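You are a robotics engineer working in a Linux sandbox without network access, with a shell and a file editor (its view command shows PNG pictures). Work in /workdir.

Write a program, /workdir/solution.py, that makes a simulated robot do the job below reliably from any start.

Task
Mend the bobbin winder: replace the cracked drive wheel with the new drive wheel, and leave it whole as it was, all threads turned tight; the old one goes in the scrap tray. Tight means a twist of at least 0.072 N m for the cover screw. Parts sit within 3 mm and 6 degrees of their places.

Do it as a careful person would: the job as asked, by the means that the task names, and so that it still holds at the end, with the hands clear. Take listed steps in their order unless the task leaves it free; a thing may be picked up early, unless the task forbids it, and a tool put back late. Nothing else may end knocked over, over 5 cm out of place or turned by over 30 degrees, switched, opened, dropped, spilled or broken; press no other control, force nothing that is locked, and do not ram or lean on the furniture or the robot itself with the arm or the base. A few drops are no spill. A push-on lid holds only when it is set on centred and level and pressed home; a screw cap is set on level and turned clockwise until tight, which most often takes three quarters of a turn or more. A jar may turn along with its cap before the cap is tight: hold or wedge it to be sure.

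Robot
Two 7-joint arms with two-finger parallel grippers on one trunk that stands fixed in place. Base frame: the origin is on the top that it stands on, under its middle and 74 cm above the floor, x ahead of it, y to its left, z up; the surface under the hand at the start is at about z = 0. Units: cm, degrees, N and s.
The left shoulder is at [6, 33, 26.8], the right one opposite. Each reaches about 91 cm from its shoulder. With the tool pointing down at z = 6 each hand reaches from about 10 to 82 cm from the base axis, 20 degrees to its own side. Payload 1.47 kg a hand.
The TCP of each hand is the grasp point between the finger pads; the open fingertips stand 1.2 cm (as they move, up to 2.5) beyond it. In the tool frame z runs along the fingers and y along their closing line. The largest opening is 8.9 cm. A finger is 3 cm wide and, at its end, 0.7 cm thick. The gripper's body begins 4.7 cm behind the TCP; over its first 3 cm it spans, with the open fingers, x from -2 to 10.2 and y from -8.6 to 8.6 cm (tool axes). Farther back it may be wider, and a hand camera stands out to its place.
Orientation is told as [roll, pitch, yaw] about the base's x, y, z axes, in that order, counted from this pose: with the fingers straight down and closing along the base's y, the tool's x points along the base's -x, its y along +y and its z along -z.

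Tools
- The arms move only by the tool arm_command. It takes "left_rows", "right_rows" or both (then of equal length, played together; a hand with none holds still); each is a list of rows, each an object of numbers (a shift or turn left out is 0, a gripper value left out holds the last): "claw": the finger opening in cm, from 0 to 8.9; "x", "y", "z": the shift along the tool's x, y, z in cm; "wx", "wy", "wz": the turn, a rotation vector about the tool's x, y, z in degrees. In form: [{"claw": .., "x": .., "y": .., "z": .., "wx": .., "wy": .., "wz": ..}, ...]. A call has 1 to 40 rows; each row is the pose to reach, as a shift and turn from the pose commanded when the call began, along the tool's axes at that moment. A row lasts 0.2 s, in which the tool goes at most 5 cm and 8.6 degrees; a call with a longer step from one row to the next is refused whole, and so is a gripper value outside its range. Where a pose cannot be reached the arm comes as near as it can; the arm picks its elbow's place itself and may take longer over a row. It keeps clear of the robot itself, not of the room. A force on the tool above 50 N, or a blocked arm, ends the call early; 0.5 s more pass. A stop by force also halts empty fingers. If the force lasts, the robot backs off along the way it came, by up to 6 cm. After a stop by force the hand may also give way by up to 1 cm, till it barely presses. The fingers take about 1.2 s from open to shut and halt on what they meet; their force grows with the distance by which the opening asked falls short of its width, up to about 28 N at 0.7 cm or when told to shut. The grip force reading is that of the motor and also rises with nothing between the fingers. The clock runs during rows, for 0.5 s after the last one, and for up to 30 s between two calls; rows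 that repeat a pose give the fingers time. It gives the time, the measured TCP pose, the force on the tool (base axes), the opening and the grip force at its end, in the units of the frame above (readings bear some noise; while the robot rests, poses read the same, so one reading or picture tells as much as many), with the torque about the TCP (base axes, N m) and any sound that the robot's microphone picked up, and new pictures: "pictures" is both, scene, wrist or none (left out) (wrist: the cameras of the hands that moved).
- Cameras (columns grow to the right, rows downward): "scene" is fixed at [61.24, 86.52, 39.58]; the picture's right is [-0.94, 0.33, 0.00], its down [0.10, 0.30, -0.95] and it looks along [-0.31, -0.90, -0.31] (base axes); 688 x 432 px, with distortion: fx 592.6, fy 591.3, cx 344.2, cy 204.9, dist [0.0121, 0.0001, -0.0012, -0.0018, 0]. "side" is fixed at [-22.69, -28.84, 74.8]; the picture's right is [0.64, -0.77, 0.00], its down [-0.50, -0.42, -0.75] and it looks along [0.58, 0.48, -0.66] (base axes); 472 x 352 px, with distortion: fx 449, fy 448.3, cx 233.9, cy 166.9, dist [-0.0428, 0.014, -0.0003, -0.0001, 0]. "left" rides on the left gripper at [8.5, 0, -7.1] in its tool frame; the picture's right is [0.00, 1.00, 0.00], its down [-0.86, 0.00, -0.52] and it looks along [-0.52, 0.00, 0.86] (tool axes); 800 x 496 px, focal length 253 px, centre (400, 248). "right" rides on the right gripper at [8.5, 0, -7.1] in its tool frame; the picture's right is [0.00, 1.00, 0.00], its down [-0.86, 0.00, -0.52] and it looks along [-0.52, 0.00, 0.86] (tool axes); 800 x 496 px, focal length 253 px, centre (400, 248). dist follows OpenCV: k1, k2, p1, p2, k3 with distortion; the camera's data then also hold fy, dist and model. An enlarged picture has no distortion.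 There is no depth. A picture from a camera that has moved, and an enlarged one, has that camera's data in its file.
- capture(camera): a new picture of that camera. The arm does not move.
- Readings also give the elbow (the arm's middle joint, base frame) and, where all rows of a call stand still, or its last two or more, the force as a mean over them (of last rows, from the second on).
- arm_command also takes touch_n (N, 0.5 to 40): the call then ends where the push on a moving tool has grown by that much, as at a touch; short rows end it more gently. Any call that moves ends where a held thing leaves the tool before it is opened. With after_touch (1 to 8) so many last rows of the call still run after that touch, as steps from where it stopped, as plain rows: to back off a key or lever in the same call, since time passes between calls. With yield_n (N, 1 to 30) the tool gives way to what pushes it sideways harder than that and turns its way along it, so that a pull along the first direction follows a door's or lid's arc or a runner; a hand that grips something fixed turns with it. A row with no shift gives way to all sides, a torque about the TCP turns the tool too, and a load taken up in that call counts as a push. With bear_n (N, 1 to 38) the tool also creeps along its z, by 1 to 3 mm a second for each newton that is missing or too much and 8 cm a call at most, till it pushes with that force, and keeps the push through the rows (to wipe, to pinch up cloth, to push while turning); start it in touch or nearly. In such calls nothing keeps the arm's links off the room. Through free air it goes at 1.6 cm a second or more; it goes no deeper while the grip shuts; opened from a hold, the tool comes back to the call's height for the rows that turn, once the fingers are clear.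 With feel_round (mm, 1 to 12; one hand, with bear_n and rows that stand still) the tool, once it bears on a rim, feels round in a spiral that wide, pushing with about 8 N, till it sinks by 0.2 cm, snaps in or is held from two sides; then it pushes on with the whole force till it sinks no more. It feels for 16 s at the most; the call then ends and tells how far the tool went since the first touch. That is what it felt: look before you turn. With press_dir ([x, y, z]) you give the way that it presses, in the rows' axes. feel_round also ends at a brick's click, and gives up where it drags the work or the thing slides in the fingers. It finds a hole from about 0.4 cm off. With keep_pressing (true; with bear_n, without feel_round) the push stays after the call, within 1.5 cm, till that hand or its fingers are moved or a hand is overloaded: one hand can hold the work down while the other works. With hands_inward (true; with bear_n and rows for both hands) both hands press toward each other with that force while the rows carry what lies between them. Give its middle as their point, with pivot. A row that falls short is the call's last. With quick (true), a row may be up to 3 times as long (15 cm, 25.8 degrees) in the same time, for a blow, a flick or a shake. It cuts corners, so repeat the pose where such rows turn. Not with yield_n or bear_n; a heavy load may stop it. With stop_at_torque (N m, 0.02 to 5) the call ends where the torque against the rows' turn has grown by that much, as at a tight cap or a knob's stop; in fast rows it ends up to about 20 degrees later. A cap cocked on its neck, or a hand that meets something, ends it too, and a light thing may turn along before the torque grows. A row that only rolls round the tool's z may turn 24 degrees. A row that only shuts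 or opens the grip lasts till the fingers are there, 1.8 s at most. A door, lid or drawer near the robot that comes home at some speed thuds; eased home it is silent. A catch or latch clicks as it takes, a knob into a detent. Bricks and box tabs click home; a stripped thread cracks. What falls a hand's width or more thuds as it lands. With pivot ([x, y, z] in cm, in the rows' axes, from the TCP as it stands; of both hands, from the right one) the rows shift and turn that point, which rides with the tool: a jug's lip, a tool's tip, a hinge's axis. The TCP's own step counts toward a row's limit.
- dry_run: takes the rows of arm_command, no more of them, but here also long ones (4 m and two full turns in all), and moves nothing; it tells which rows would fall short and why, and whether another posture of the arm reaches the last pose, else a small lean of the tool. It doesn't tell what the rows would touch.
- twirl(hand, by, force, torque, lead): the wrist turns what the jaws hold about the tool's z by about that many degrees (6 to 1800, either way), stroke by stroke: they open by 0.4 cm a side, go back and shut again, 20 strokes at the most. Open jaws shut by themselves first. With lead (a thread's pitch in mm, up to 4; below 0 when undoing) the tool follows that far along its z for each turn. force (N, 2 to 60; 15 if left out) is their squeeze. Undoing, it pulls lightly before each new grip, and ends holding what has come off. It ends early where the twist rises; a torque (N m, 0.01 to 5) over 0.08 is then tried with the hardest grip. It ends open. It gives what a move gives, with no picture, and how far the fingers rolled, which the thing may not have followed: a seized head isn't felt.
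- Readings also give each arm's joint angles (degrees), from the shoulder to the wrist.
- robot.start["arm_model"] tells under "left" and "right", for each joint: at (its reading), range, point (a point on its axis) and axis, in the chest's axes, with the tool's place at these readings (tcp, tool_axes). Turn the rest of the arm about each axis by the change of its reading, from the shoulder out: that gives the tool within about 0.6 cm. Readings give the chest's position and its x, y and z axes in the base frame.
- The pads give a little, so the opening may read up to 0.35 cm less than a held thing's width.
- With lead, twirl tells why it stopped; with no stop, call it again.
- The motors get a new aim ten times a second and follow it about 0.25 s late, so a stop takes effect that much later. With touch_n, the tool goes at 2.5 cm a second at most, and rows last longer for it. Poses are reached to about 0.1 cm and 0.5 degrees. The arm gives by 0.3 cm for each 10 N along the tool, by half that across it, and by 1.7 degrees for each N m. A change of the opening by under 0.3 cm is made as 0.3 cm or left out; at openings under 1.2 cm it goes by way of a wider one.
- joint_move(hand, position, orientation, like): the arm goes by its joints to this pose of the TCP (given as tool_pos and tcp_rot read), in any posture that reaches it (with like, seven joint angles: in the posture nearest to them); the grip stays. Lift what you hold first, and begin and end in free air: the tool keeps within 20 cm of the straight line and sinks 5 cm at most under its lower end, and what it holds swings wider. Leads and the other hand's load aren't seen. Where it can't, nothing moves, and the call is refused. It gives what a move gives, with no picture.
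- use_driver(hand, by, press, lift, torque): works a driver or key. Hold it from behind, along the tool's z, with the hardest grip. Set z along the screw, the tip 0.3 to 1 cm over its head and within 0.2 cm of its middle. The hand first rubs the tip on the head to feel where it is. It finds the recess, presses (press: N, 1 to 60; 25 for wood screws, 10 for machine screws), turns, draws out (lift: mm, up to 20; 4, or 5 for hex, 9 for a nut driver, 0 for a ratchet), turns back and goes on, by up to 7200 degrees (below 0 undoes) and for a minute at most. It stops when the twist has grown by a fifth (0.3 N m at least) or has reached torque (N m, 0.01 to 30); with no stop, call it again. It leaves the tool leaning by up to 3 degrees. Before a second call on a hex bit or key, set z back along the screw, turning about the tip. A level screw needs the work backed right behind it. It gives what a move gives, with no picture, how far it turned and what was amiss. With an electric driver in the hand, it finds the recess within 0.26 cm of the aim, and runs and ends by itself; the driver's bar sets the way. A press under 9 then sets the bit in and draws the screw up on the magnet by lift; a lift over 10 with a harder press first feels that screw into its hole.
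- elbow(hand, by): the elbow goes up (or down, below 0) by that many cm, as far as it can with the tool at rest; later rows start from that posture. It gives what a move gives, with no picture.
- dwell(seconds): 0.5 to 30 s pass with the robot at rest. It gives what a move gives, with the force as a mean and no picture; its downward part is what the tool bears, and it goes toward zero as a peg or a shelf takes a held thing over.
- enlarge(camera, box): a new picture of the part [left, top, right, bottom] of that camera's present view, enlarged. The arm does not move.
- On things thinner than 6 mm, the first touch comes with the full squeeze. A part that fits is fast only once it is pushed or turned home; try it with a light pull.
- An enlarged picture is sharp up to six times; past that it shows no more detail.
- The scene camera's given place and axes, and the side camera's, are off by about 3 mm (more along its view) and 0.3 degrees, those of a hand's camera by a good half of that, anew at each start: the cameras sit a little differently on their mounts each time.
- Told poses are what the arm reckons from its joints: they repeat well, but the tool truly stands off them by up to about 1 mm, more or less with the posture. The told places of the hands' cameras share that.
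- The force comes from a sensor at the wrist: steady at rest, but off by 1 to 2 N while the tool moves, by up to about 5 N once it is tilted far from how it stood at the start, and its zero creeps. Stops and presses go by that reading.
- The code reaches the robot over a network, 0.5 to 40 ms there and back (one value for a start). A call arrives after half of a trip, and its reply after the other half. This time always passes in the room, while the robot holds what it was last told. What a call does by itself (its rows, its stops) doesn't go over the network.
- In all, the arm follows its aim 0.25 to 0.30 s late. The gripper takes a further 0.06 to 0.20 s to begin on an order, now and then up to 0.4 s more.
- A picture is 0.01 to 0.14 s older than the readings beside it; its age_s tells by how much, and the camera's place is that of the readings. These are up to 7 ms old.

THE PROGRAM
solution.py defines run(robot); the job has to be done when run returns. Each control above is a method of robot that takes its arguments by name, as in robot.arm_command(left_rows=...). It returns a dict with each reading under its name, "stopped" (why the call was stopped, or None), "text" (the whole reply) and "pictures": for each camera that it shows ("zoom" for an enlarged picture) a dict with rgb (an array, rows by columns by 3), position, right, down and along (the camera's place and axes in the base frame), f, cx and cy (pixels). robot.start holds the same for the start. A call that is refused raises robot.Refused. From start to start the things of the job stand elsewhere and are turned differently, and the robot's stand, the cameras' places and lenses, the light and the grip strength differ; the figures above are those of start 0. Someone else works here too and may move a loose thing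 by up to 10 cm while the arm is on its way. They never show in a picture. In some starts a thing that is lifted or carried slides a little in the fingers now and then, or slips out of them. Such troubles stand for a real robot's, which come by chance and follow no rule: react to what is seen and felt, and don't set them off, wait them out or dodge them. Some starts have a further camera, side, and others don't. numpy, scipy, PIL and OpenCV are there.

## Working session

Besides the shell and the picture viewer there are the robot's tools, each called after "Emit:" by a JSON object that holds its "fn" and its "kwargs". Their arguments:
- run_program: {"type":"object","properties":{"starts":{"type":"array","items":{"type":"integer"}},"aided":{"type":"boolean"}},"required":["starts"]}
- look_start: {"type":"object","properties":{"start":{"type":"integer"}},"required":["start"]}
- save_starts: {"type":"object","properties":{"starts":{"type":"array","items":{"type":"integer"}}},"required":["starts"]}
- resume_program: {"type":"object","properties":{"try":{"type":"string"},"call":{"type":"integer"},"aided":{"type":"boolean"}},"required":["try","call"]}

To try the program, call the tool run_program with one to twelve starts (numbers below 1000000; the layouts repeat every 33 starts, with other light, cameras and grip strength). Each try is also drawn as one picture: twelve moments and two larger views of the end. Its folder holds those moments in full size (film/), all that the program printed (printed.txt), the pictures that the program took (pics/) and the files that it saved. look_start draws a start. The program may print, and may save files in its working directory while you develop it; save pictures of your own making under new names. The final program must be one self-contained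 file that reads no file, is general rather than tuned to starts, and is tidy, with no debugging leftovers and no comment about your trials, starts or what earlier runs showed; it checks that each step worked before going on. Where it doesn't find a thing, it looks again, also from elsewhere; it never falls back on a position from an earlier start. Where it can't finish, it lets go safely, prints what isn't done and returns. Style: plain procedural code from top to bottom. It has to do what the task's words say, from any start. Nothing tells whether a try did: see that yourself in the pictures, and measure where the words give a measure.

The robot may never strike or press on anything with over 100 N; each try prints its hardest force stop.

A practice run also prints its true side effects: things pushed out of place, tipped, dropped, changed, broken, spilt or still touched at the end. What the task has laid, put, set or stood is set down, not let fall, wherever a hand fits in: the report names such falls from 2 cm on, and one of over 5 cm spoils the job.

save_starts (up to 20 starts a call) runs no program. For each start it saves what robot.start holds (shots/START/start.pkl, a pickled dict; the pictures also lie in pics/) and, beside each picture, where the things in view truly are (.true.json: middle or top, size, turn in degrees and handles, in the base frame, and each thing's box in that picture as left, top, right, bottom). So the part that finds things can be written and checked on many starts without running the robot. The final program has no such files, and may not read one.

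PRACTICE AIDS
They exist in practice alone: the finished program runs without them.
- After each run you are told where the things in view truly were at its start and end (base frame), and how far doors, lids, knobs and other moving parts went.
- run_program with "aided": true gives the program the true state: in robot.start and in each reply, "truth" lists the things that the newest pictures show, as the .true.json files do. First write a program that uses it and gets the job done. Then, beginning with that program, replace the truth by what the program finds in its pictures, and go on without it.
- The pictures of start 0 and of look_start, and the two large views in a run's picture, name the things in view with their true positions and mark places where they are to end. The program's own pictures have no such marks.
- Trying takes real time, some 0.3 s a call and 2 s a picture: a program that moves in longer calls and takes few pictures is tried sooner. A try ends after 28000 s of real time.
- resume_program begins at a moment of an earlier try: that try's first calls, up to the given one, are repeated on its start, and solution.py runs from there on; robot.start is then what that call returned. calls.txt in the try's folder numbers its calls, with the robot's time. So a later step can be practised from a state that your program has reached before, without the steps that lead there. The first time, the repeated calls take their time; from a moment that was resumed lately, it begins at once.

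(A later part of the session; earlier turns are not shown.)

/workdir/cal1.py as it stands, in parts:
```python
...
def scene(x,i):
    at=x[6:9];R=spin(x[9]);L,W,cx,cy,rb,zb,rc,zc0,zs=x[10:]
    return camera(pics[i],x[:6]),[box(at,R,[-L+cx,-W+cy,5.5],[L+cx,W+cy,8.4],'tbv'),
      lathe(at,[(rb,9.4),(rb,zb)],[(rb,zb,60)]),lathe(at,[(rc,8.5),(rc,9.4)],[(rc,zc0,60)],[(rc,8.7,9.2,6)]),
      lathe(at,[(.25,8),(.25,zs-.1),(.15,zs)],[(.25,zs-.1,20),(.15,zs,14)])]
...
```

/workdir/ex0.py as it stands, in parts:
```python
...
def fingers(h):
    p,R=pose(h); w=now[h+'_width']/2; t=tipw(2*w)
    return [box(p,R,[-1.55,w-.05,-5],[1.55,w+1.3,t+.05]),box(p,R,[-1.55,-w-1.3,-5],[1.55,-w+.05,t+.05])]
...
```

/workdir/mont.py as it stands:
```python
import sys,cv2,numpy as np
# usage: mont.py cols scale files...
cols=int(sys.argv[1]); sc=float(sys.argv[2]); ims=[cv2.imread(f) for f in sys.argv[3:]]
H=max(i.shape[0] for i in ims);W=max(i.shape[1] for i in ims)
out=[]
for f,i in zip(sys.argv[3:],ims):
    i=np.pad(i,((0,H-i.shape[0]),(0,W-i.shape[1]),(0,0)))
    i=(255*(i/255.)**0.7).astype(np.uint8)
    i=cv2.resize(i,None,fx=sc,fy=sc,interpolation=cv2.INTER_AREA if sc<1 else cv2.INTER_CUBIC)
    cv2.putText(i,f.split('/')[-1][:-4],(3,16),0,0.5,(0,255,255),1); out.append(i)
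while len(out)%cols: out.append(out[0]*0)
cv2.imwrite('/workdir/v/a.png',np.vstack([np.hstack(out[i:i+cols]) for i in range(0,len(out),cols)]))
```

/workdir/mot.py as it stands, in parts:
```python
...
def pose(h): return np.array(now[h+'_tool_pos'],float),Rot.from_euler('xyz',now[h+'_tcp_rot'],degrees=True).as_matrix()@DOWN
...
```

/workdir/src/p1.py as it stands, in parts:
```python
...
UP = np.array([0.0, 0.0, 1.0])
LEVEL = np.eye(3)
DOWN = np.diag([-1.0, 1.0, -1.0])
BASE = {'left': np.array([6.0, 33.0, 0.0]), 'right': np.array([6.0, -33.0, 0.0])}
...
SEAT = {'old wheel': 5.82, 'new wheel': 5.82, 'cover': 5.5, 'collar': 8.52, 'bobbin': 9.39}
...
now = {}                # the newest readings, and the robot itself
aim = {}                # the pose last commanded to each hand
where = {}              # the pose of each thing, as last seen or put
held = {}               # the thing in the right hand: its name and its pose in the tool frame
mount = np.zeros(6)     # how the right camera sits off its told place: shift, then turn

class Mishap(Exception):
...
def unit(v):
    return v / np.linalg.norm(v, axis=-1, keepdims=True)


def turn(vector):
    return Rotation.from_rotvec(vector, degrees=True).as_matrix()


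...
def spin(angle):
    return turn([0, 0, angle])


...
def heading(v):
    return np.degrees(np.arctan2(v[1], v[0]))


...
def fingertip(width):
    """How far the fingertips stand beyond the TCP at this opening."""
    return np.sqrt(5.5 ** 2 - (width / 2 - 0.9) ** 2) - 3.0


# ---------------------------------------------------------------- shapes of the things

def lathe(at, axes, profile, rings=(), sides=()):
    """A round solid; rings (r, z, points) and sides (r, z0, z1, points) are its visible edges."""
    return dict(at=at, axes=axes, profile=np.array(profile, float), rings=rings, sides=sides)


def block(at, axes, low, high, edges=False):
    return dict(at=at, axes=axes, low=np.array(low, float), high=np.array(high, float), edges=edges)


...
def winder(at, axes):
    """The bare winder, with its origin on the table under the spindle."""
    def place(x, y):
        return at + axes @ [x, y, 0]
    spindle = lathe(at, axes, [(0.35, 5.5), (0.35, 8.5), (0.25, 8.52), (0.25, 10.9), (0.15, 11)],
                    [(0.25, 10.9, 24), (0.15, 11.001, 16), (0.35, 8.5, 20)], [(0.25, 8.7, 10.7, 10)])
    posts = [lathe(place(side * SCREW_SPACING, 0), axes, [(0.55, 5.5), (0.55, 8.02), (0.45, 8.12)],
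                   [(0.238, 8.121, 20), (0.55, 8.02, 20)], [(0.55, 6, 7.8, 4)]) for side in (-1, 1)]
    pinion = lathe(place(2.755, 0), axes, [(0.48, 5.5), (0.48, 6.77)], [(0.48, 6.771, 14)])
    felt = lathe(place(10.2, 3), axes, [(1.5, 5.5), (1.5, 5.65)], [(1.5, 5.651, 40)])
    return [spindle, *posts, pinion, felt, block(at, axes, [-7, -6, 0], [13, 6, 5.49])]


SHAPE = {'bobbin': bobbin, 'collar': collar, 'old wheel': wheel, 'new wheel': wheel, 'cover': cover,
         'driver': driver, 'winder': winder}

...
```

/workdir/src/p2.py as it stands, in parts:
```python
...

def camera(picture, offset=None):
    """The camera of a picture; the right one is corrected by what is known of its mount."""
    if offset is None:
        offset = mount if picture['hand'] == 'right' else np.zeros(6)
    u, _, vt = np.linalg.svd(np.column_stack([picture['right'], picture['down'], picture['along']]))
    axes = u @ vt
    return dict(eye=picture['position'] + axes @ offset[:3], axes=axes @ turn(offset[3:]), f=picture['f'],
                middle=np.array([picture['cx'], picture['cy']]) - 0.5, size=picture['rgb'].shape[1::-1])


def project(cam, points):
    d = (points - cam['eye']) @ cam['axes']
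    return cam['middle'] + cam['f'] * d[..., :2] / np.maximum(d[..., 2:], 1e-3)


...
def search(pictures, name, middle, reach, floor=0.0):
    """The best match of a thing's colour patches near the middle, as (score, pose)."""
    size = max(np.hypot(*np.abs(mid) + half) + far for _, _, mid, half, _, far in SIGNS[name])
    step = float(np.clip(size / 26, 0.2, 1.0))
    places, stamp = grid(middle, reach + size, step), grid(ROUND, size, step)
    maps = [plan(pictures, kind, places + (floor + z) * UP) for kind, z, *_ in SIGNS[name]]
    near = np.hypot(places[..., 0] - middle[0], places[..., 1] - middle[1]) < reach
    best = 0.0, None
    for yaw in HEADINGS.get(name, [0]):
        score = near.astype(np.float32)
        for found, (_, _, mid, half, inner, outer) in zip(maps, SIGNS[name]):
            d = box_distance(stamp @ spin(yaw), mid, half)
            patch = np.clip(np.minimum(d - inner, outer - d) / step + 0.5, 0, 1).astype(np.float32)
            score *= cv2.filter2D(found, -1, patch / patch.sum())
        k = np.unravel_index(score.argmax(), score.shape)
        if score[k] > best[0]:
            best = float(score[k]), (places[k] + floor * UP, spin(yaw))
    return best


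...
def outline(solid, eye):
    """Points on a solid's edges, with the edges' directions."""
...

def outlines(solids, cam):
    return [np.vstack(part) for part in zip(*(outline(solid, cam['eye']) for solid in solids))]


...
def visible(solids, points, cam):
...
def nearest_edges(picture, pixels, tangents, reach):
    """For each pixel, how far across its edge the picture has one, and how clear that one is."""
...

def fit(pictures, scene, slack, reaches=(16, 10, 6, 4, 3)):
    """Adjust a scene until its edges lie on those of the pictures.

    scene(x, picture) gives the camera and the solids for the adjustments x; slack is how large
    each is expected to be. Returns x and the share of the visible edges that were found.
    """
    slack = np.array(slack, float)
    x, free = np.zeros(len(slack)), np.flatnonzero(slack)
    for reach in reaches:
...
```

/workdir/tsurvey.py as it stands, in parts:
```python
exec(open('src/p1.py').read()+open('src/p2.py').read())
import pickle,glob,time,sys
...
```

```bash
cd /workdir && sed -i 's/best = 0.0, None/best = -1.0, None/' src/p2.py && python3 tsurvey.py; cat survey2.py | head -40; python3 survey2.py | head -50; cat col.py; nproc
```

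```text
 0 |wind 0.58:0.4,0 0.42:0.3,0 |tray 0.78:0.0,1 0.41:0.9,1 |bloc 0.00:10.6,162 0.54:0.2,2 |new  0.38:0.1 0.52:0.3 |leaf 0.53:0.6,-0 5.6
 2 |wind 0.38:0.8,-2 0.58:0.2,2 |tray 0.82:0.2,0 0.67:0.6,0 |bloc -0.00:87.1,45 0.50:0.3,-3 |new  0.31:0.4 0.30:0.1 |leaf 0.44:0.9,-1 5.4
 5 |wind 0.16:22.3,-149 0.58:0.4,3 |tray 0.79:0.1,3 0.68:0.5,3 |bloc 0.00:48.8,4 0.59:0.3,4 |new  0.37:0.3 0.54:0.3 |leaf 0.45:0.9,1 5.3
 8 |wind 0.13:10.1,167 0.54:0.2,-1 |tray 0.84:0.1,-2 0.76:0.3,-2 |bloc 0.00:59.7,42 0.11:0.9,-6 |new  0.15:78.4 0.65:0.3 |leaf 0.47:0.6,-0 5.5
13 |wind 0.53:0.7,-1 0.52:0.2,3 |tray 0.80:0.3,0 0.63:1.1,0 |bloc 0.00:12.9,117 0.55:0.7,5 |new  0.53:0.4 0.39:0.4 |leaf 0.49:0.6,0 5.5
20 |wind 0.47:0.4,2 0.36:0.4,-2 |tray 0.81:0.3,-2 0.51:1.7,-2 |bloc 0.00:11.8,133 0.53:0.3,5 |new  0.60:0.1 0.34:0.4 |leaf 0.61:1.5,-1 5.5
21 |wind 0.18:0.6,4 0.59:0.5,0 |tray 0.85:0.3,-1 0.68:0.6,-1 |bloc -0.00:58.1,91 0.58:0.4,3 |new  0.53:0.5 0.68:0.4 |leaf 0.51:0.3,-0 5.4
22 |wind 0.47:0.3,3 0.59:0.3,3 |tray 0.83:0.3,3 0.65:0.6,3 |bloc -0.00:62.0,84 0.55:0.6,4 |new  0.16:48.7 0.55:0.2 |leaf 0.52:0.6,1 5.4
24 |wind 0.45:0.6,-0 0.28:0.1,-0 |tray 0.68:0.3,-1 0.75:0.1,-1 |bloc -0.00:72.4,84 0.60:0.2,4 |new  0.11:28.1 0.68:0.3 |leaf 0.49:0.9,1 5.4
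29 |wind 0.46:0.5,1 0.55:0.5,1 |tray 0.70:0.2,0 0.53:1.0,0 |bloc 0.00:39.2,-2 0.35:0.3,-2 |new  0.58:0.1 0.49:0.4 |leaf 0.40:1.7,0 5.4
30 |wind 0.55:0.6,4 0.56:0.6,4 |tray 0.76:0.2,1 0.63:0.5,1 |bloc 0.12:1.2,-3 0.47:0.4,-3 |new  0.43:0.1 0.39:0.6 |leaf 0.59:0.5,1 5.3
32 |wind 0.30:0.3,0 0.59:0.6,4 |tray 0.86:0.2,-1 0.65:0.9,-1 |bloc 0.00:89.9,48 0.03:1.9,-16 |new  0.13:50.7 0.53:0.0 |leaf 0.48:0.5,1 5.3
import json,glob,pickle,os
for s in sorted(int(x) for x in os.listdir('shots')):
    T={}
    for f in glob.glob(f'shots/{s}/pics/*.true.json'):
        for t in json.load(open(f))['things']:
            T[t['name']]=t
    if not os.path.exists(f'shots/{s}/start.pkl'): continue
    d=pickle.load(open(f'shots/{s}/start.pkl','rb'))
    def g(n):
        t=T.get(n)
        if not t: return '      --       '
        c=t.get('centre',t.get('top')); return '%5.1f %5.1f %4.0f'%(c[0],c[1],t['yaw'])
    print('%2d'%s,len(d['pictures']),'W',g('bobbin winder'),'|N',g('new drive wheel'),'|T',g('scrap'),'|L',g('leaflet'),'|D',g('cross screwdriver'), set(T)-{'bobbin winder','new drive wheel','wheel cover','bobbin','cover screw','bobbin collar','scrap','leaflet','scrap tray','cross screwdriver'} or '', [round(x) for x in d['left_tool_pos']+d['right_tool_pos']])
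 0 4 W  18.6   1.2  -88 |N  41.3   9.1   -4 |T  35.8  27.7 -109 |L  56.7  11.9  -93 |D  34.1 -24.1  -90  [49, 41, 30, 46, -1, 34]
 1 4 W  31.4 -21.0  -55 |N  36.6 -41.3 -155 |T  11.2  -7.8  -83 |L  57.1  -1.5  -51 |D  53.9 -33.4  -47  [45, -9, 28, 39, -51, 35]
 2 4 W  14.2 -17.8  -50 |N  24.4  -4.5 -119 |T  16.5   3.5  -30 |L  49.7   3.1  -35 |D  49.2 -31.6  -45  [38, -7, 36, 39, -51, 30]
 3 4 W  31.3 -11.2  -47 |N  28.4 -32.7   72 |T  15.6 -16.6  -53 |L  51.2   4.9  -44 |D  51.9 -30.0  -41  [46, 0, 36, 46, -45, 34]
 4 4 W  26.6 -24.9    7 |N  43.4 -45.5  -72 |T  12.9  -6.0  -13 |L  51.4  -1.7  -37 |D  57.4 -30.6  -41  [46, -1, 32, 33, -44, 28]
 5 4 W  29.6 -14.6  -23 |N  12.5 -40.7  105 |T  18.8   5.2  -63 |L  51.2  -0.8  -58 |D  44.9 -35.2  -52  [46, 2, 31, 41, -51, 30]
 6 4 W  31.5 -20.8   -6 |N  36.5 -39.7  -48 |T  31.4   3.1  -20 |L  58.2   4.4  -38 |D  59.7 -30.0  -39  [39, -5, 33, 29, -41, 27]
 7 4 W  34.6 -14.1  -24 |N  26.5 -37.1 -106 |T  15.3  -1.0  -49 |L  54.8  -2.1  -44 |D  52.8 -33.6  -51  [46, -2, 29, 41, -47, 31]
 8 4 W  34.6 -17.0   -3 |N  38.2 -45.8   40 |T  16.9  -3.8  -58 |L  47.0  11.9  -39 |D  51.2 -29.6  -42  [39, -6, 31, 55, -33, 31]
 9 4 W  20.2 -21.0  -74 |N  32.8 -12.4   27 |T  28.2   1.5  137 |L  57.4  -1.3  -49 |D  52.0 -28.2  -45  [39, -5, 28, 38, -41, 31]
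10 4 W  17.1 -19.7  -49 |N  42.1 -38.2 -156 |T  24.1  -5.8  -30 |L  50.7   2.9  -59 |D  54.9 -30.6  -40  [46, -1, 34, 43, -47, 33]
11 4 W  37.0 -19.7  -36 |N  47.0 -39.3   64 |T  19.2  -4.5  -66 |L  48.9  -2.3  -34 |D  53.9 -29.1  -40  [46, -1, 30, 37, -52, 30]
12 4 W  32.9 -13.7   -4 |N  40.5 -38.9 -108 |T  16.5  -2.0  -27 |L  52.5   9.0  -30 |D  52.3 -24.5  -38  [46, -2, 34, 35, -31, 37]
13 4 W  22.1 -15.9  -83 |N  -0.2 -18.2  -47 |T  13.0   2.7  -66 |L  45.0 -25.6  -96 |D  25.2 -40.6  -85  [32, -5, 37, 40, -50, 27]
14 4 W  23.5  -8.6   -2 |N  26.7 -28.1 -121 |T  11.4  14.0  -82 |L  44.6   3.1  -47 |D  42.5 -24.9  -46  [53, 4, 29, 39, -26, 30]
15 4 W  24.1 -23.5   11 |N  29.3 -44.9   14 |T   9.3 -11.3  -47 |L  44.3   7.7  -54 |D  52.9 -29.9  -38  [46, -2, 28, 39, -44, 29]
16 4 W  20.0 -18.9  -92 |N  35.0 -32.3   44 |T  26.7   8.9  -70 |L  54.6  -9.0  -42 |D  50.2 -32.8  -51  [53, -2, 27, 39, -51, 29]
18 4 W  27.3 -23.9 -105 |N   9.7 -16.5  -28 |T  20.9  -2.6   34 |L  49.9 -17.9  -90 |D  24.0 -46.9  -89  [46, -1, 36, 34, -50, 37]
20 4 W  14.0   6.9  -82 |N  18.9 -16.9  166 |T  29.3  24.6  -82 |L  55.3  -1.8  -74 |D  38.2 -24.0  -85  [38, 51, 33, 46, 0, 29]
21 4 W  25.3 -22.8 -128 |N  13.9 -39.6  129 |T  20.7   0.0  -59 |L  50.2 -20.4  -99 |D  24.1 -46.7  -91  [46, -3, 26, 42, -49, 32]
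22 4 W  20.1 -17.4  -63 |N       --        |T  18.8   3.2  -63 |L  47.0 -10.6 -103 |D  27.5 -44.7  -84  [45, -9, 28, 38, -39, 31]
23 4 W  32.5 -20.4  -15 |N  30.4 -39.7   95 |T  15.1  -3.6  -82 |L  50.1   0.1  -50 |D  51.9 -35.7  -46  [32, -5, 37, 44, -46, 28]
24 4 W  13.3  -5.5  -84 |N  26.8 -42.0    6 |T  36.6  -8.8 -161 |L  61.0 -12.9  -94 |D  37.9 -42.7  -84  [61, 10, 27, 42, -29, 26]
25 4 W  26.2 -22.7  -91 |N  40.9 -39.8 -127 |T  15.2  -1.9  -12 |L  50.7  -9.5  -50 |D  51.1 -30.9  -42  [46, -8, 29, 35, -54, 36]
26 4 W  31.2 -15.1  -64 |N  14.4 -12.4  126 |T  17.3   8.5  -52 |L  53.1  -9.2  -83 |D  30.3 -42.5  -84  [32, 3, 37, 47, -47, 33]
27 4 W  33.6  -5.0  -44 |N  13.3 -15.9  -30 |T  13.7  10.1  -16 |L  56.3   4.5  -41 |D  51.6 -27.5  -45  [37, 13, 35, 44, -23, 33]
28 4 W  23.9 -16.6  -64 |N  32.0 -34.6  -85 |T  18.5   6.8  -56 |L  50.7  -8.9  -95 |D  26.0 -45.1  -88  [46, -3, 29, 36, -45, 34]
29 4 W  22.9 -14.8  -17 |N  16.7 -31.3 -167 |T  12.3   9.3  -66 |L  50.7  -2.8  -60 |D  49.9 -27.4  -46  [32, -3, 37, 35, -54, 35]
30 4 W  18.7  -0.3  -48 |N   2.3 -14.5 -156 |T  26.2  25.3  -79 |L  49.9  12.7 -100 |D  31.4 -19.7  -85  [52, 37, 26, 39, -7, 32]
31 4 W  23.6 -19.5  -99 |N  28.4 -38.7   54 |T  14.7   6.2  -65 |L  49.4  -5.0  -60 |D  48.3 -32.7  -51  [32, -3, 37, 43, -47, 27]
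32 4 W  23.7 -20.1  -96 |N  44.8 -17.6  -48 |T  23.4   9.6  -59 |L  59.4  -7.5  -55 |D  52.3 -31.7  -48  [39, -5, 30, 36, -39, 36]
50 4 W  15.1 -19.0  -25 |N  35.4 -14.0  -37 |T  21.1   5.4   44 |L  48.8   3.6  -55 |D  46.7 -30.5  -51  [46, -1, 26, 42, -45, 37]
from vis import *
import pickle,glob,json
np.set_printoptions(precision=2,suppress=True,linewidth=200)
rows={}
def get(pic,P):
    cam=camera(pic); p=project(cam,np.array(P,float))
    if not(5<p[0]<795 and 5<p[1]<285): return None
    return cv2.GaussianBlur(pic['rgb'].astype(np.float32),(0,0),1)[int(p[1]+.5),int(p[0]+.5)]+2
def truths(s):
    T={}
    for f in glob.glob(f'shots/{s}/pics/*.true.json'):
        for t in json.load(open(f))['things']: T[t['name']]=t
    return T
if __name__=='__main__':
  for s in sorted(int(d.split('/')[1]) for d in glob.glob('shots/*')):
    T=truths(s); st=pickle.load(open(f'shots/{s}/start.pkl','rb'))
    pics=[st['pictures'][h] for h in('left','right')]+[pickle.load(open(f,'rb')) for f in glob.glob(f'runs/013_start{s}/sv_*.pkl')]
    for pic in pics:
        im=pic['rgb'][:290].reshape(-1,3).astype(float)+2
        u,v=np.log(im[:,0]/im[:,1]),np.log(im[:,2]/im[:,1]); m=(u<-.08)&(v<-.06)&(im[:,1]>30)
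        tb=np.median(im[m],0); u0,v0=np.median(u[m]),np.median(v[m])
        rows.setdefault('table abs',[]).append([u0,v0,tb[1]/100])
        rows.setdefault('table spread',[]).append([u[m].std(),v[m].std(),m.mean()])
        W=T['bobbin winder']; R=spin(W['yaw']); c=np.array(W['centre'])
        pts={'body':c+R@[6.5,0,0],'body2':c+R@[-3,5,0],'cover':c+R@[-6,1.5,2.9],'felt':c+R@[7.9,3.6,.1],'tray':np.r_[T['scrap tray']['centre'][:2],.4] if 'scrap tray' in T else None,
          'handle':np.r_[T['cross screwdriver']['centre'][:2],13] if 'cross screwdriver' in T else None,'tyre':np.array(T['new drive wheel']['centre'])*[1,1,0]+unit((pic['position']-T['new drive wheel']['centre'])*[1,1,0])*2.05+[0,0,.7] if 'new drive wheel' in T else None}
        for k,P in pts.items():
            c=None if P is None else get(pic,P)
            if c is not None: rows.setdefault(k,[]).append([np.log(c[0]/c[1])-u0,np.log(c[2]/c[1])-v0,np.log(c[1]/tb[1])])
  for k,v in rows.items(): print(k,len(v),*[np.percentile(np.array(v)[:,i],[2,15,50,85,98]) for i in range(3)])
2
```

```bash
cd /workdir && python3 mont.py 2 1 runs/013_start8/sv_right.png runs/013_start32/sv_right.png runs/013_start8/sv_left.png runs/013_start32/sv_left.png
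```

```text
(no output)
```

View /workdir/v/a.png

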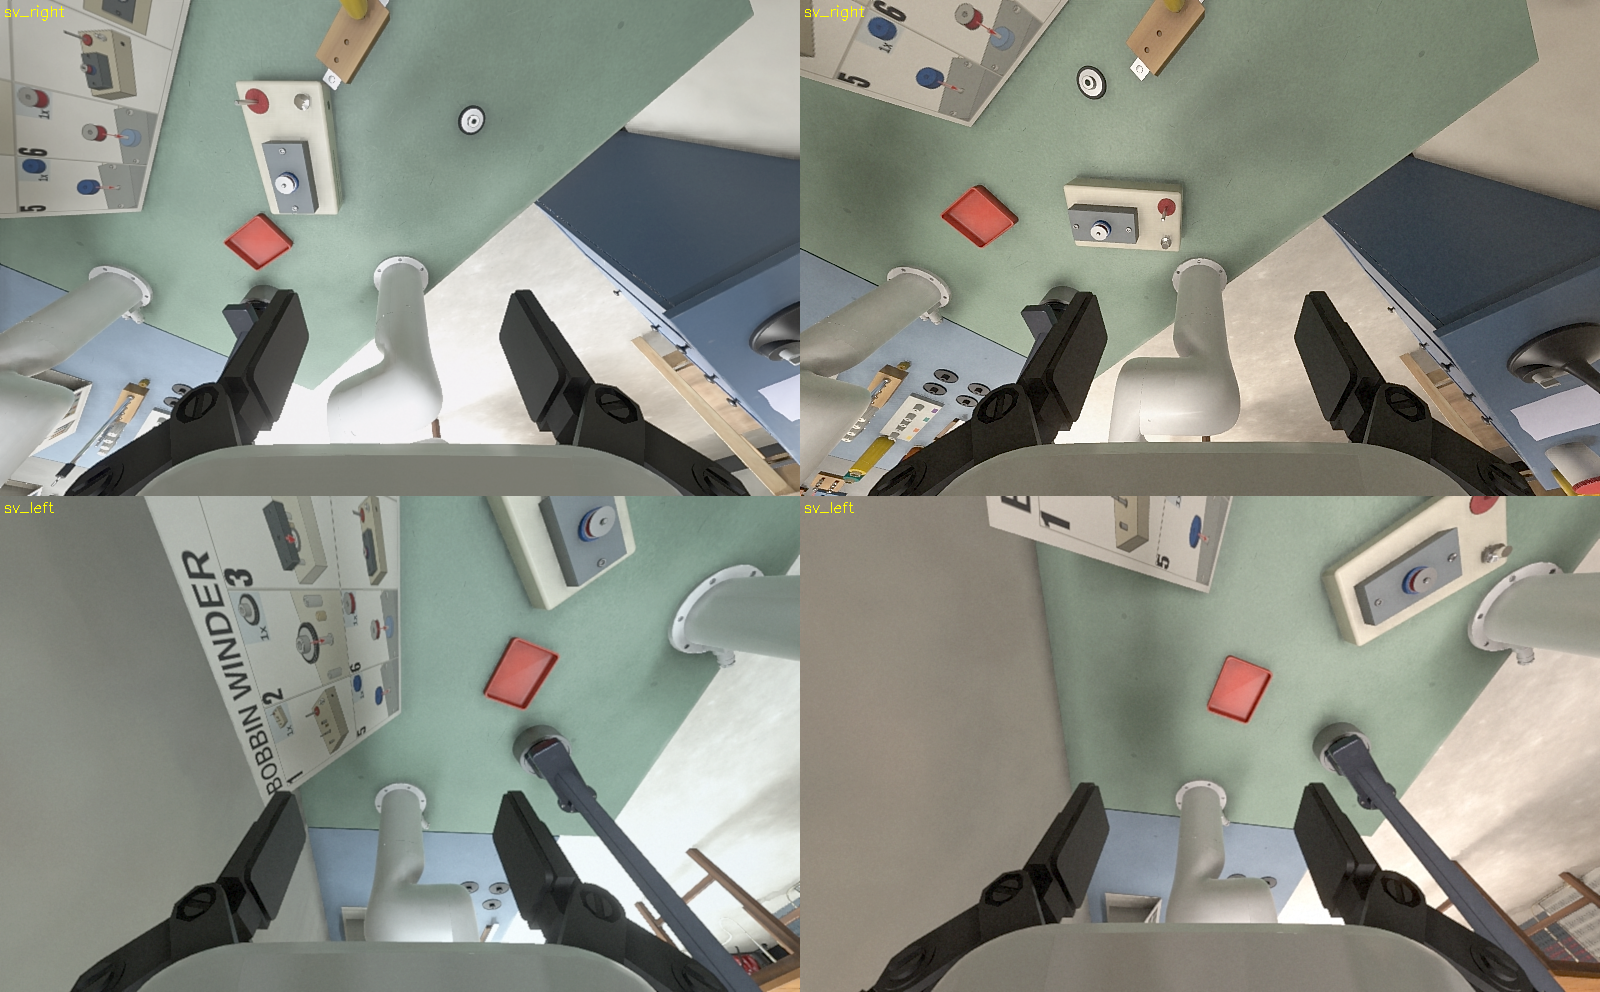

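```bash
cd /workdir && ls runs/*/*.pkl | grep -v 013_ | tr '\n' ' '; echo; cat cal1.py; python3 - <<'E'
import json,glob
f=glob.glob('shots/0/pics/*scene.true.json')[0]
for t in json.load(open(f))['things']: print(t)
E
ls runs/019_start0 runs/019_start0/film | head -40
```

```text
runs/003_start0/leaf0.pkl runs/003_start0/leaf1.pkl runs/003_start0/leaf2.pkl runs/003_start0/leaf_side.pkl runs/003_start0/w0.pkl runs/003_start0/w1.pkl runs/003_start0/w2.pkl runs/004_start0/b0.pkl runs/004_start0/b1.pkl runs/004_start0/b2.pkl runs/004_start0/b3.pkl runs/004_start0/c0.pkl runs/004_start0/c1.pkl runs/004_start0/c2.pkl runs/004_start0/g0.pkl runs/004_start0/g1.pkl runs/004_start0/g2.pkl runs/005_start0/c2.pkl runs/006_start0/l0.pkl runs/006_start0/s0.pkl runs/006_start0/s1.pkl runs/006_start0/s2.pkl runs/007_start0/l0.pkl runs/007_start0/s1.pkl runs/007_start0/s2.pkl runs/008_start0/c2.pkl runs/008_start0/s1.pkl runs/009_start0/d0.pkl runs/009_start0/d1.pkl runs/009_start0/d2.pkl runs/009_start0/d3.pkl runs/009_start0/d4.pkl runs/009_start0/s1.pkl runs/011_start0/u0.pkl runs/011_start0/u1.pkl runs/011_start0/u2.pkl runs/011_start0/u3.pkl runs/012_start0/e0.pkl runs/012_start0/e1.pkl runs/012_start0/f0.pkl runs/012_start0/f1.pkl runs/012_start0/f2.pkl runs/014_start0/L0.pkl runs/014_start0/L1.pkl runs/014_start0/L2.pkl runs/014_start0/L3.pkl runs/014_start0/M0.pkl runs/014_start0/M1.pkl runs/014_start0/M2.pkl runs/014_start0/M3.pkl runs/014_start0/R0.pkl runs/014_start0/R1.pkl runs/014_start0/R2.pkl runs/014_start0/R3.pkl runs/015_start0/s0.pkl runs/015_start0/s1.pkl runs/015_start0/s2.pkl runs/016_start0/c0.pkl runs/016_start0/hole.pkl runs/016_start0/u11.pkl runs/016_start0/u8.pkl runs/017_start0/c1.pkl runs/017_start0/c2.pkl runs/017_start0/n0.pkl runs/017_start0/n1.pkl runs/017_start0/p0.pkl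 runs/017_start0/p1.pkl runs/017_start0/w0.pkl runs/017_start0/w1.pkl runs/017_start0/w2.pkl runs/018_start0/cd.pkl runs/018_start0/ce.pkl runs/018_start0/ch.pkl runs/018_start0/t0.pkl runs/018_start0/t1.pkl runs/018_start0/wh.pkl runs/019_start0/d1.pkl runs/019_start0/d2.pkl runs/019_start0/dh.pkl runs/020_start0/bobbin1.pkl runs/020_start0/bobbin2.pkl runs/020_start0/bobbinh.pkl runs/020_start0/collar1.pkl runs/020_start0/collar2.pkl runs/020_start0/collarh.pkl runs/020_start0/dh.pkl 
from vis import *
import pickle
np.set_printoptions(precision=3,suppress=True,linewidth=200)
pics=[pickle.load(open(f'runs/{f}.pkl','rb')) for f in ['004_start0/g0','004_start0/g1','004_start0/g2','003_start0/w2']]
names='mx my mz rx ry rz x y z yaw  L W cx cy  rb zb rc zc0 zs'.split()
x0=[0,0,0,0,0,0,18.5,4.2,0,-88, 5.4,2.9,0,0, 1.25,10.5,1.5,8.5,11]
sl=[.2,.2,.2,.2,.2,.2,.2,.2,.0,2, .1,.1,.05,.05,.1,.1,.1,.1,.1]
def scene(x,i):
    at=x[6:9];R=spin(x[9]);L,W,cx,cy,rb,zb,rc,zc0,zs=x[10:]
    return camera(pics[i],x[:6]),[box(at,R,[-L+cx,-W+cy,5.5],[L+cx,W+cy,8.4],'tbv'),
      lathe(at,[(rb,9.4),(rb,zb)],[(rb,zb,60)]),lathe(at,[(rc,8.5),(rc,9.4)],[(rc,zc0,60)],[(rc,8.7,9.2,6)]),
      lathe(at,[(.25,8),(.25,zs-.1),(.15,zs)],[(.25,zs-.1,20),(.15,zs,14)])]
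x,q=fit(pics,scene,x0,sl,(20,14,8,5,3,3)); print(q,fit.rms); print(dict(zip(names,np.round(x,3).tolist()))); print(fit.sd)
draw(pics,scene,x)
{'name': 'bobbin winder', 'centre': [18.6, 1.2, 5.5], 'size': [20.0, 12.0, 11.0], 'yaw': -88.0, 'tilt': 0, 'foot_top_z': [0.0, 11.0], 'box': [360, 177, 476, 272]}
{'name': 'new drive wheel', 'centre': [41.3, 9.1, 1.1], 'size': [4.4, 4.4, 2.1], 'yaw': -4.0, 'tilt': 0, 'foot_top_z': [0.0, 2.1], 'box': [282, 272, 313, 293]}
{'name': 'wheel cover', 'centre': [18.5, 4.2, 6.9], 'size': [10.8, 5.8, 2.9], 'yaw': -88.0, 'tilt': 0, 'foot_top_z': [5.5, 8.4], 'box': [393, 196, 456, 237]}
{'name': 'bobbin', 'centre': [18.5, 4.2, 10.0], 'size': [2.6, 2.4, 1.1], 'yaw': -88.0, 'tilt': 0, 'foot_top_z': [9.4, 10.5], 'box': [416, 192, 432, 203]}
{'name': 'cover screw', 'centre': [18.4, 8.6, 8.0], 'size': [0.9, 0.9, 1.6], 'yaw': -88.0, 'tilt': 0, 'foot_top_z': [7.2, 8.8], 'box': [434, 212, 440, 216]}
{'name': 'bobbin collar', 'centre': [18.5, 4.2, 9.0], 'size': [3.0, 2.9, 0.9], 'yaw': -88.0, 'tilt': 0, 'foot_top_z': [8.5, 9.4], 'box': [414, 200, 433, 209]}
{'name': 'scrap', 'top': [35.8, 27.7, 0.4], 'size': [10.4, 8.4], 'yaw': -109.0}
{'name': 'leaflet', 'centre': [56.7, 11.9, 13.3], 'size': [42.0, 19.3, 26.5], 'yaw': -93.0, 'tilt': 0, 'foot_top_z': [0.0, 26.5], 'box': [105, 97, 295, 424]}
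{'name': 'scrap tray', 'centre': [35.8, 27.7, 1.1], 'size': [11.0, 9.0, 2.2], 'yaw': -109.0, 'tilt': 0, 'foot_top_z': [0.0, 2.2], 'box': [343, 306, 423, 368]}
{'name': 'cross screwdriver', 'centre': [34.1, -24.1, 7.8], 'size': [2.6, 2.6, 14.6], 'yaw': -90.0, 'tilt': 1, 'foot_top_z': [0.5, 15.1], 'box': [280, 138, 295, 194]}
runs/019_start0:
calls.txt
d1.pkl
d1.png
d2.pkl
d2.png
d_.png
dh.pkl
dh.png
dh_.png
film
film.png
pics
printed.txt
solution.py

runs/019_start0/film:
00_308s.png
01_345s.png
02_364s.png
03_388s.png
04_395s.png
05_408s.png
06_414s.png
07_450s.png
08_455s.png
09_463s.png
10_466s.png
11_470s.png
```

```bash
cd /workdir
python3 - <<'E'
import re
s=open('src/p1.py').read()
s=s.replace('''where = {}              # the pose of each thing, as last seen or put
held = {}               # the thing in the right hand: its name and its pose in the tool frame
''','''where = {}              # for each thing, what it rests on or is held by, and its pose on that
''')
s=s.replace('''LEVEL = np.eye(3)
''','''ZERO = np.zeros(3)
LEVEL = np.eye(3)
''')
s=s.replace('''# ---------------------------------------------------------------- shapes of the things
''','''def compose(a, b):
    return a[0] + a[1] @ b[0], a[1] @ b[1]


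def inverse(a):
    return -a[0] @ a[1], a[1].T


def raised(pose, by):
    return pose[0] + by * UP, pose[1]


def tool_pose(hand='right'):
    axes = Rotation.from_euler('xyz', now[hand + '_tcp_rot'], degrees=True).as_matrix() @ DOWN
    return np.array(now[hand + '_tool_pos'], float), axes


def pose_of(name, changes=()):
    """A thing's pose in the base frame, with trial changes to it and to what it rests on."""
    if name in ('table', 'hand'):
        return tool_pose() if name == 'hand' else (ZERO, LEVEL)
    support, at, axes = where[name]
    if name in changes:
        at, axes = at + changes[name][:3], turn(changes[name][3:]) @ axes
    return compose(pose_of(support, changes), (at, axes))


def attach(name, support, pose=None):
    """Note that a thing now rests on this support, at this pose in the base frame."""
    where[name] = (support, *compose(inverse(pose_of(support)), pose or pose_of(name)))


def family(name):
    """A thing and all that rests on it."""
    return [name] + [member for other in where if where[other][0] == name for member in family(other)]


def in_hand():
    return next((name for name in where if where[name][0] == 'hand'), None)


# ---------------------------------------------------------------- shapes of the things
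''')
s=s.replace('''    felt = lathe(place(10.2, 3), axes, [(1.5, 5.5), (1.5, 5.65)], [(1.5, 5.651, 40)])
    return [spindle, *posts, pinion, felt, block''','''    return [spindle, *posts, pinion, block''')
s=s.replace("'driver': driver, 'winder': winder}","'first screw': screw, 'second screw': screw, 'driver': driver, 'winder': winder}")
s=s.replace('''SHAPE = {''','''def fingers(at, axes):
    half, tip = now['right_width'] / 2, fingertip(now['right_width']) + 0.05
    return [block(at, axes, [-1.55, half - 0.05, -5], [1.55, half + 1.3, tip]),
            block(at, axes, [-1.55, -half - 1.3, -5], [1.55, 0.05 - half, tip])]


SHAPE = {''')
open('src/p1.py','w').write(s)
s=open('src/p2.py').read()
s=s.replace('''def camera(picture, offset=None):
    """The camera of a picture; the right one is corrected by what is known of its mount."""
    if offset is None:
        offset = mount if picture['hand'] == 'right' else np.zeros(6)
''','''def camera(picture, change=0):
    """The camera of a picture; the right one is corrected by what is known of its mount."""
    offset = (mount + change) * (picture['hand'] == 'right')
''')
s=s.replace('''def outlines(solids, cam):
    return [np.vstack(part) for part in zip(*(outline(solid, cam['eye']) for solid in solids))]
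''','''def outlines(names, eye, changes=()):
    """The edge points of these things, with their directions and the name of the thing for each."""
    parts = [(*outline(solid, eye), name) for name in names for solid in SHAPE[name](*pose_of(name, changes))]
    points, along, owners = zip(*parts)
    return np.vstack(points), np.vstack(along), np.repeat(owners, [len(part) for part in points])
''')
i=s.index('def fit(')
s=s[:i]+'''def motions(name, points, owners, cam, changes):
    """How the edge points move, as the camera sees them, with each of a thing's six freedoms."""
    if name == 'mount':
        origin, frame, share = cam['eye'], cam['axes'], -1
    else:
        origin, frame = pose_of(name, changes)[0], pose_of(where[name][0], changes)[1]
        share = np.isin(owners, family(name))[:, None]
    return ([share * axis + 0 * points for axis in frame.T]
            + [share * np.cross(np.radians(axis), points - origin) for axis in frame.T])


def fit(pictures, slacks, start=ZERO, reaches=(0.35, 0.2, 0.12, 0.07, 0.04)):
    """Adjust the poses of things until their edges lie on those of the pictures.

    slacks tells for each thing how far it may be off in shift and turn; start is a first shift for
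    the first of them. Returns the changes, and for each thing the share of its edges that was found.
    """
    names = [name for name in slacks if name != 'mount']
    prior = (np.concatenate(list(slacks.values())) + 1e-4) ** -2
    x = np.r_[start, np.zeros(len(prior) - 3)]
    changes = dict(zip(slacks, x.reshape(-1, 6)))
    for reach in reaches:
        solids = [solid for name in where if name in SHAPE for solid in SHAPE[name](*pose_of(name, changes))]
        rows = []
        for picture in pictures:
            cam = camera(picture, changes.get('mount', 0))
            points, along, owners = outlines(names, cam['eye'], changes)
            clear = visible(solids + picture['fingers'], points, cam)
            if clear.sum() < 10:
                return changes, dict.fromkeys(names, 0.0)
            points, along, owners = points[clear], along[clear], owners[clear]
            pixels = project(cam, points)
            tangents = unit(project(cam, points + 0.01 * along) - pixels + 1e-9)
            window = max(3, round(reach * cam['f'] / np.linalg.norm(points.mean(0) - cam['eye'])))
            gap, weight, normals = nearest_edges(picture, pixels, tangents, window)
            moves = np.array([move for name in slacks for move in motions(name, points, owners, cam, changes)])
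            slopes = ((project(cam, points + 1e-3 * moves) - pixels) * normals).sum(-1).T / 1e-3
            rows.append((slopes, gap, weight, owners))
        slopes, gaps, weights, owners = map(np.concatenate, zip(*rows))
        step = 0 * x
        for scale in np.geomspace(window, max(0.8, window / 5), 6):
            w = weights / (1 + ((gaps - slopes @ step) / scale) ** 2) ** 2 / (4 * scale ** 2)
            step = np.linalg.solve(slopes.T @ (slopes * w[:, None]) + np.diag(prior), slopes.T @ (w * gaps) - prior * x)
        x += step
    found = (weights > 0.03) & (np.abs(gaps - slopes @ step) < 1.5)
    return changes, {name: found[owners == name].sum() / max(12, np.sum(owners == name)) for name in names}


def adopt(changes):
    for name, change in changes.items():
        if name == 'mount':
            mount[:] += change
        else:
            support, at, axes = where[name]
            where[name] = support, at + change[:3], turn(change[3:]) @ axes


'''
open('src/p2.py','w').write(s)
E
cat > off.py <<'E'
exec(open('src/p1.py').read()+open('src/p2.py').read())
import pickle,glob,time,sys
np.set_printoptions(precision=3,suppress=True,linewidth=200)
def load(f):
    p=pickle.load(open(f'runs/{f}.pkl','rb')); p['hand']='right'; p.pop('tone',None)
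    if 'state' in p: now.update(p['state']); p['fingers']=fingers(*tool_pose())
    else: p['fingers']=[]
    return p
def overlay(p,names,changes=(),k=1):
    im=cv2.cvtColor(p['rgb'],cv2.COLOR_RGB2BGR); im=cv2.resize(im,None,fx=k,fy=k,interpolation=cv2.INTER_CUBIC)
    cam=camera(p,changes['mount'] if 'mount' in changes else 0); P,_,o=outlines(names,cam['eye'],changes)
    S=[s for n in where if n in SHAPE for s in SHAPE[n](*pose_of(n,changes))]
    v=visible(S+p['fingers'],P,cam)
    for q in project(cam,P[v]): cv2.circle(im,tuple(int(round(c*16)) for c in (q+.5)*k-.5),16,(0,255,255),-1,cv2.LINE_AA,4)
    return im
def sheet(ims,cols=2,f='v/a.png'):
    ims=ims+[0*ims[0]]*(-len(ims)%cols); cv2.imwrite(f,np.vstack([np.hstack(ims[i:i+cols]) for i in range(0,len(ims),cols)]))
def whole(at,yaw):
    where.clear(); where['winder']=('table',np.array(at,float),spin(yaw))
    for n in('old wheel','cover','collar','bobbin'): where[n]=('winder',SEAT[n]*UP,LEVEL)
    for n,s in(('first screw',1),('second screw',-1)): where[n]=('winder',np.array([4.4*s,0,8.8]),LEVEL)
E
cat > tmp.py <<'E'
from off import *
whole([18.8,4.0,0],-86)
pics=[load(f) for f in ['004_start0/g0','004_start0/g1','004_start0/g2','003_start0/w2']]
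S={'winder':(.5,.5,.02,0,0,3),'cover':(.02,.02,.01,0,0,.3),'collar':(.02,.02,.03,0,0,0),'bobbin':(.04,.04,.03,0,0,0),'first screw':(.04,.04,.1,0,0,0),'second screw':(.04,.04,.1,0,0,0),'mount':(.2,)*6}
t=time.time(); c,q=fit(pics,S); print(time.time()-t,c,q)
sheet([overlay(p,list(S)[:-1],c) for p in pics]); adopt(c); print(where['winder'][1],heading(where['winder'][2][:,0]))
E
python3 tmp.py
```

```text
0.567387580871582 {'winder': array([-0.322,  0.18 ,  0.004,  0.   , -0.   , -2.584]), 'cover': array([ 0.013, -0.001, -0.003, -0.   ,  0.   ,  0.015]), 'collar': array([-0.001,  0.013,  0.044, -0.   , -0.   , -0.   ]), 'bobbin': array([-0.005,  0.005, -0.008,  0.   , -0.   ,  0.   ]), 'first screw': array([ 0.01 , -0.009,  0.012,  0.   , -0.   ,  0.   ]), 'second screw': array([ 0.   ,  0.001, -0.01 ,  0.   , -0.   ,  0.   ]), 'mount': array([-0.044, -0.209,  0.318, -0.003,  0.047, -0.001])} {'winder': np.float64(0.6071428571428571), 'cover': np.float64(0.9039408866995073), 'collar': np.float64(0.9299363057324841), 'bobbin': np.float64(0.8281622911694511), 'first screw': np.float64(0.7377049180327869), 'second screw': np.float64(0.6666666666666666)}
[18.478  4.18   0.004] -88.58361210003524
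```

View /workdir/v/a.png

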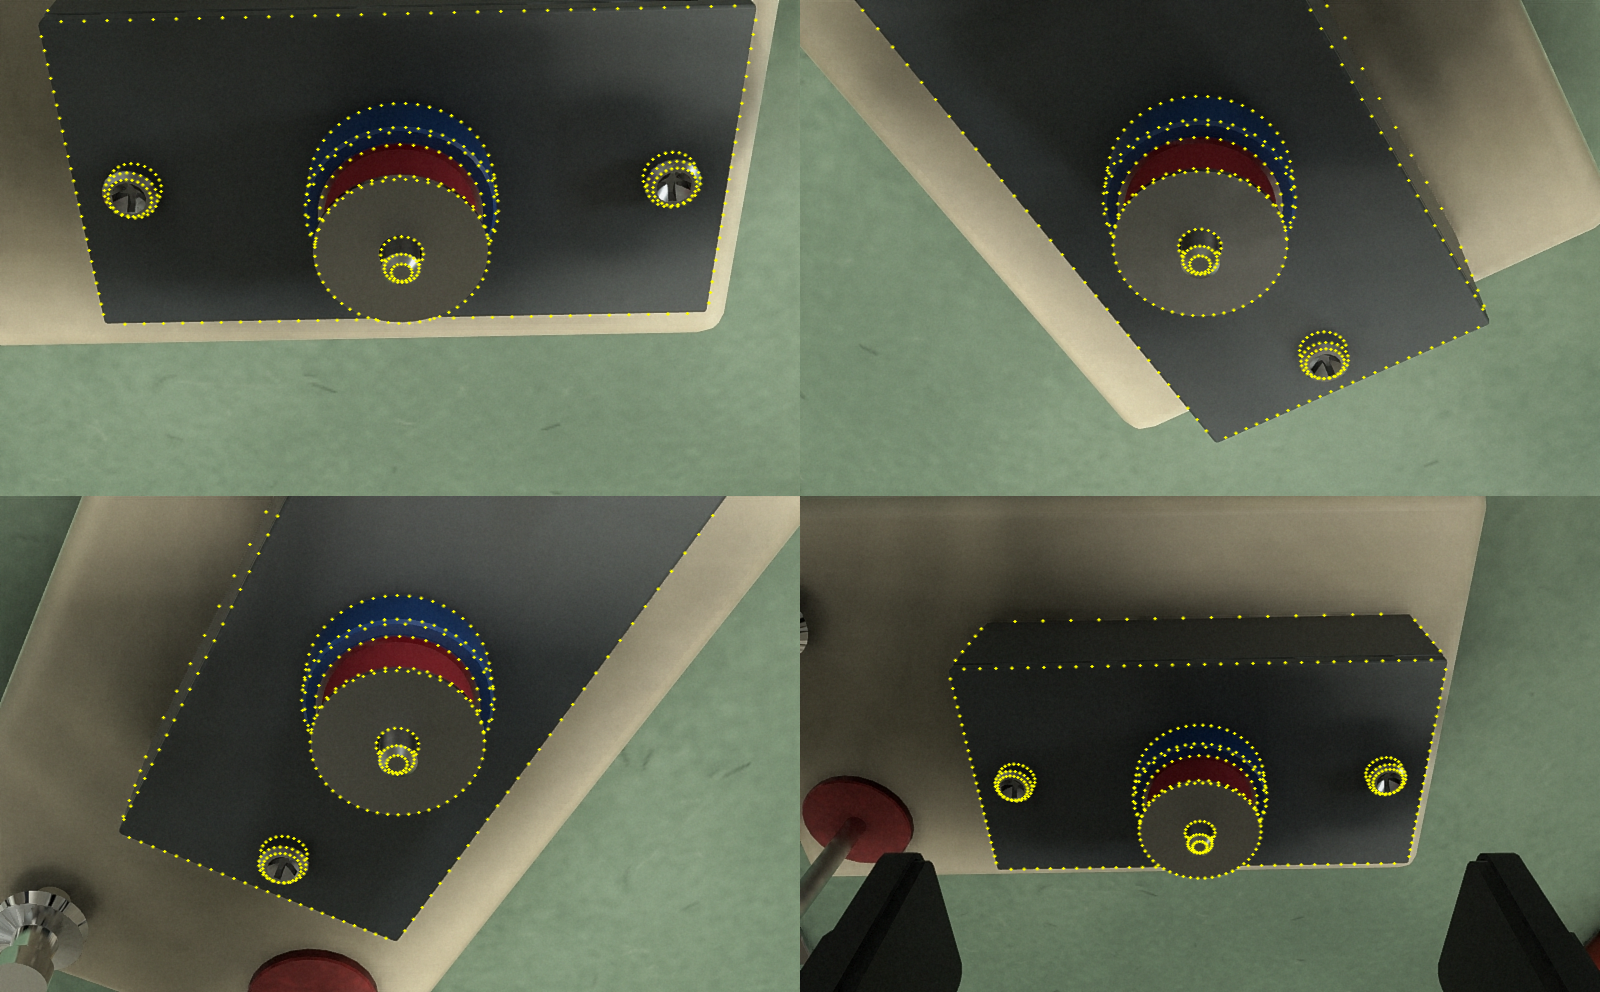

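```bash
cd /workdir && cat > tmp.py <<'E'
from off import *
whole([18.478,4.18,0],-88.58); mount[:]=[-0.044, -0.209,  0.318, -0.003,  0.047, -0.001]
pics=[load(f) for f in ['004_start0/g0','004_start0/g1','004_start0/g2']]
ims=[]
for p in pics:
    for n in('first screw','second screw'):
        q=project(camera(p),pose_of(n)[0]-[0,0,.2])
        if not(45<q[0]<755 and 45<q[1]<451): continue
        im=overlay(p,[n],(),5); x,y=(q*5).astype(int); ims.append(np.clip(im[y-200:y+200,x-200:x+200]*1.8,0,255).astype('uint8'))
a=cv2.imread('start0/pics/000_side.png'); b=cv2.imread('start0/pics/000_scene.png')
ims=ims[:4]
top=np.hstack(ims); bot=np.hstack([cv2.resize(a,(700,522)),cv2.resize(b,(900,522))])
cv2.imwrite('v/a.png',np.vstack([top,bot]))
E
python3 tmp.py; ls runs/008_start0/film runs/007_start0/film
```

```text
runs/007_start0/film:
00_30s.png
01_30s.png
02_37s.png
03_37s.png
04_37s.png
05_37s.png
06_44s.png
07_44s.png
08_44s.png
09_44s.png
10_46s.png
11_46s.png

runs/008_start0/film:
00_30s.png
01_37s.png
02_37s.png
03_44s.png
04_44s.png
05_51s.png
06_51s.png
07_56s.png
08_56s.png
09_62s.png
10_62s.png
11_66s.png
```

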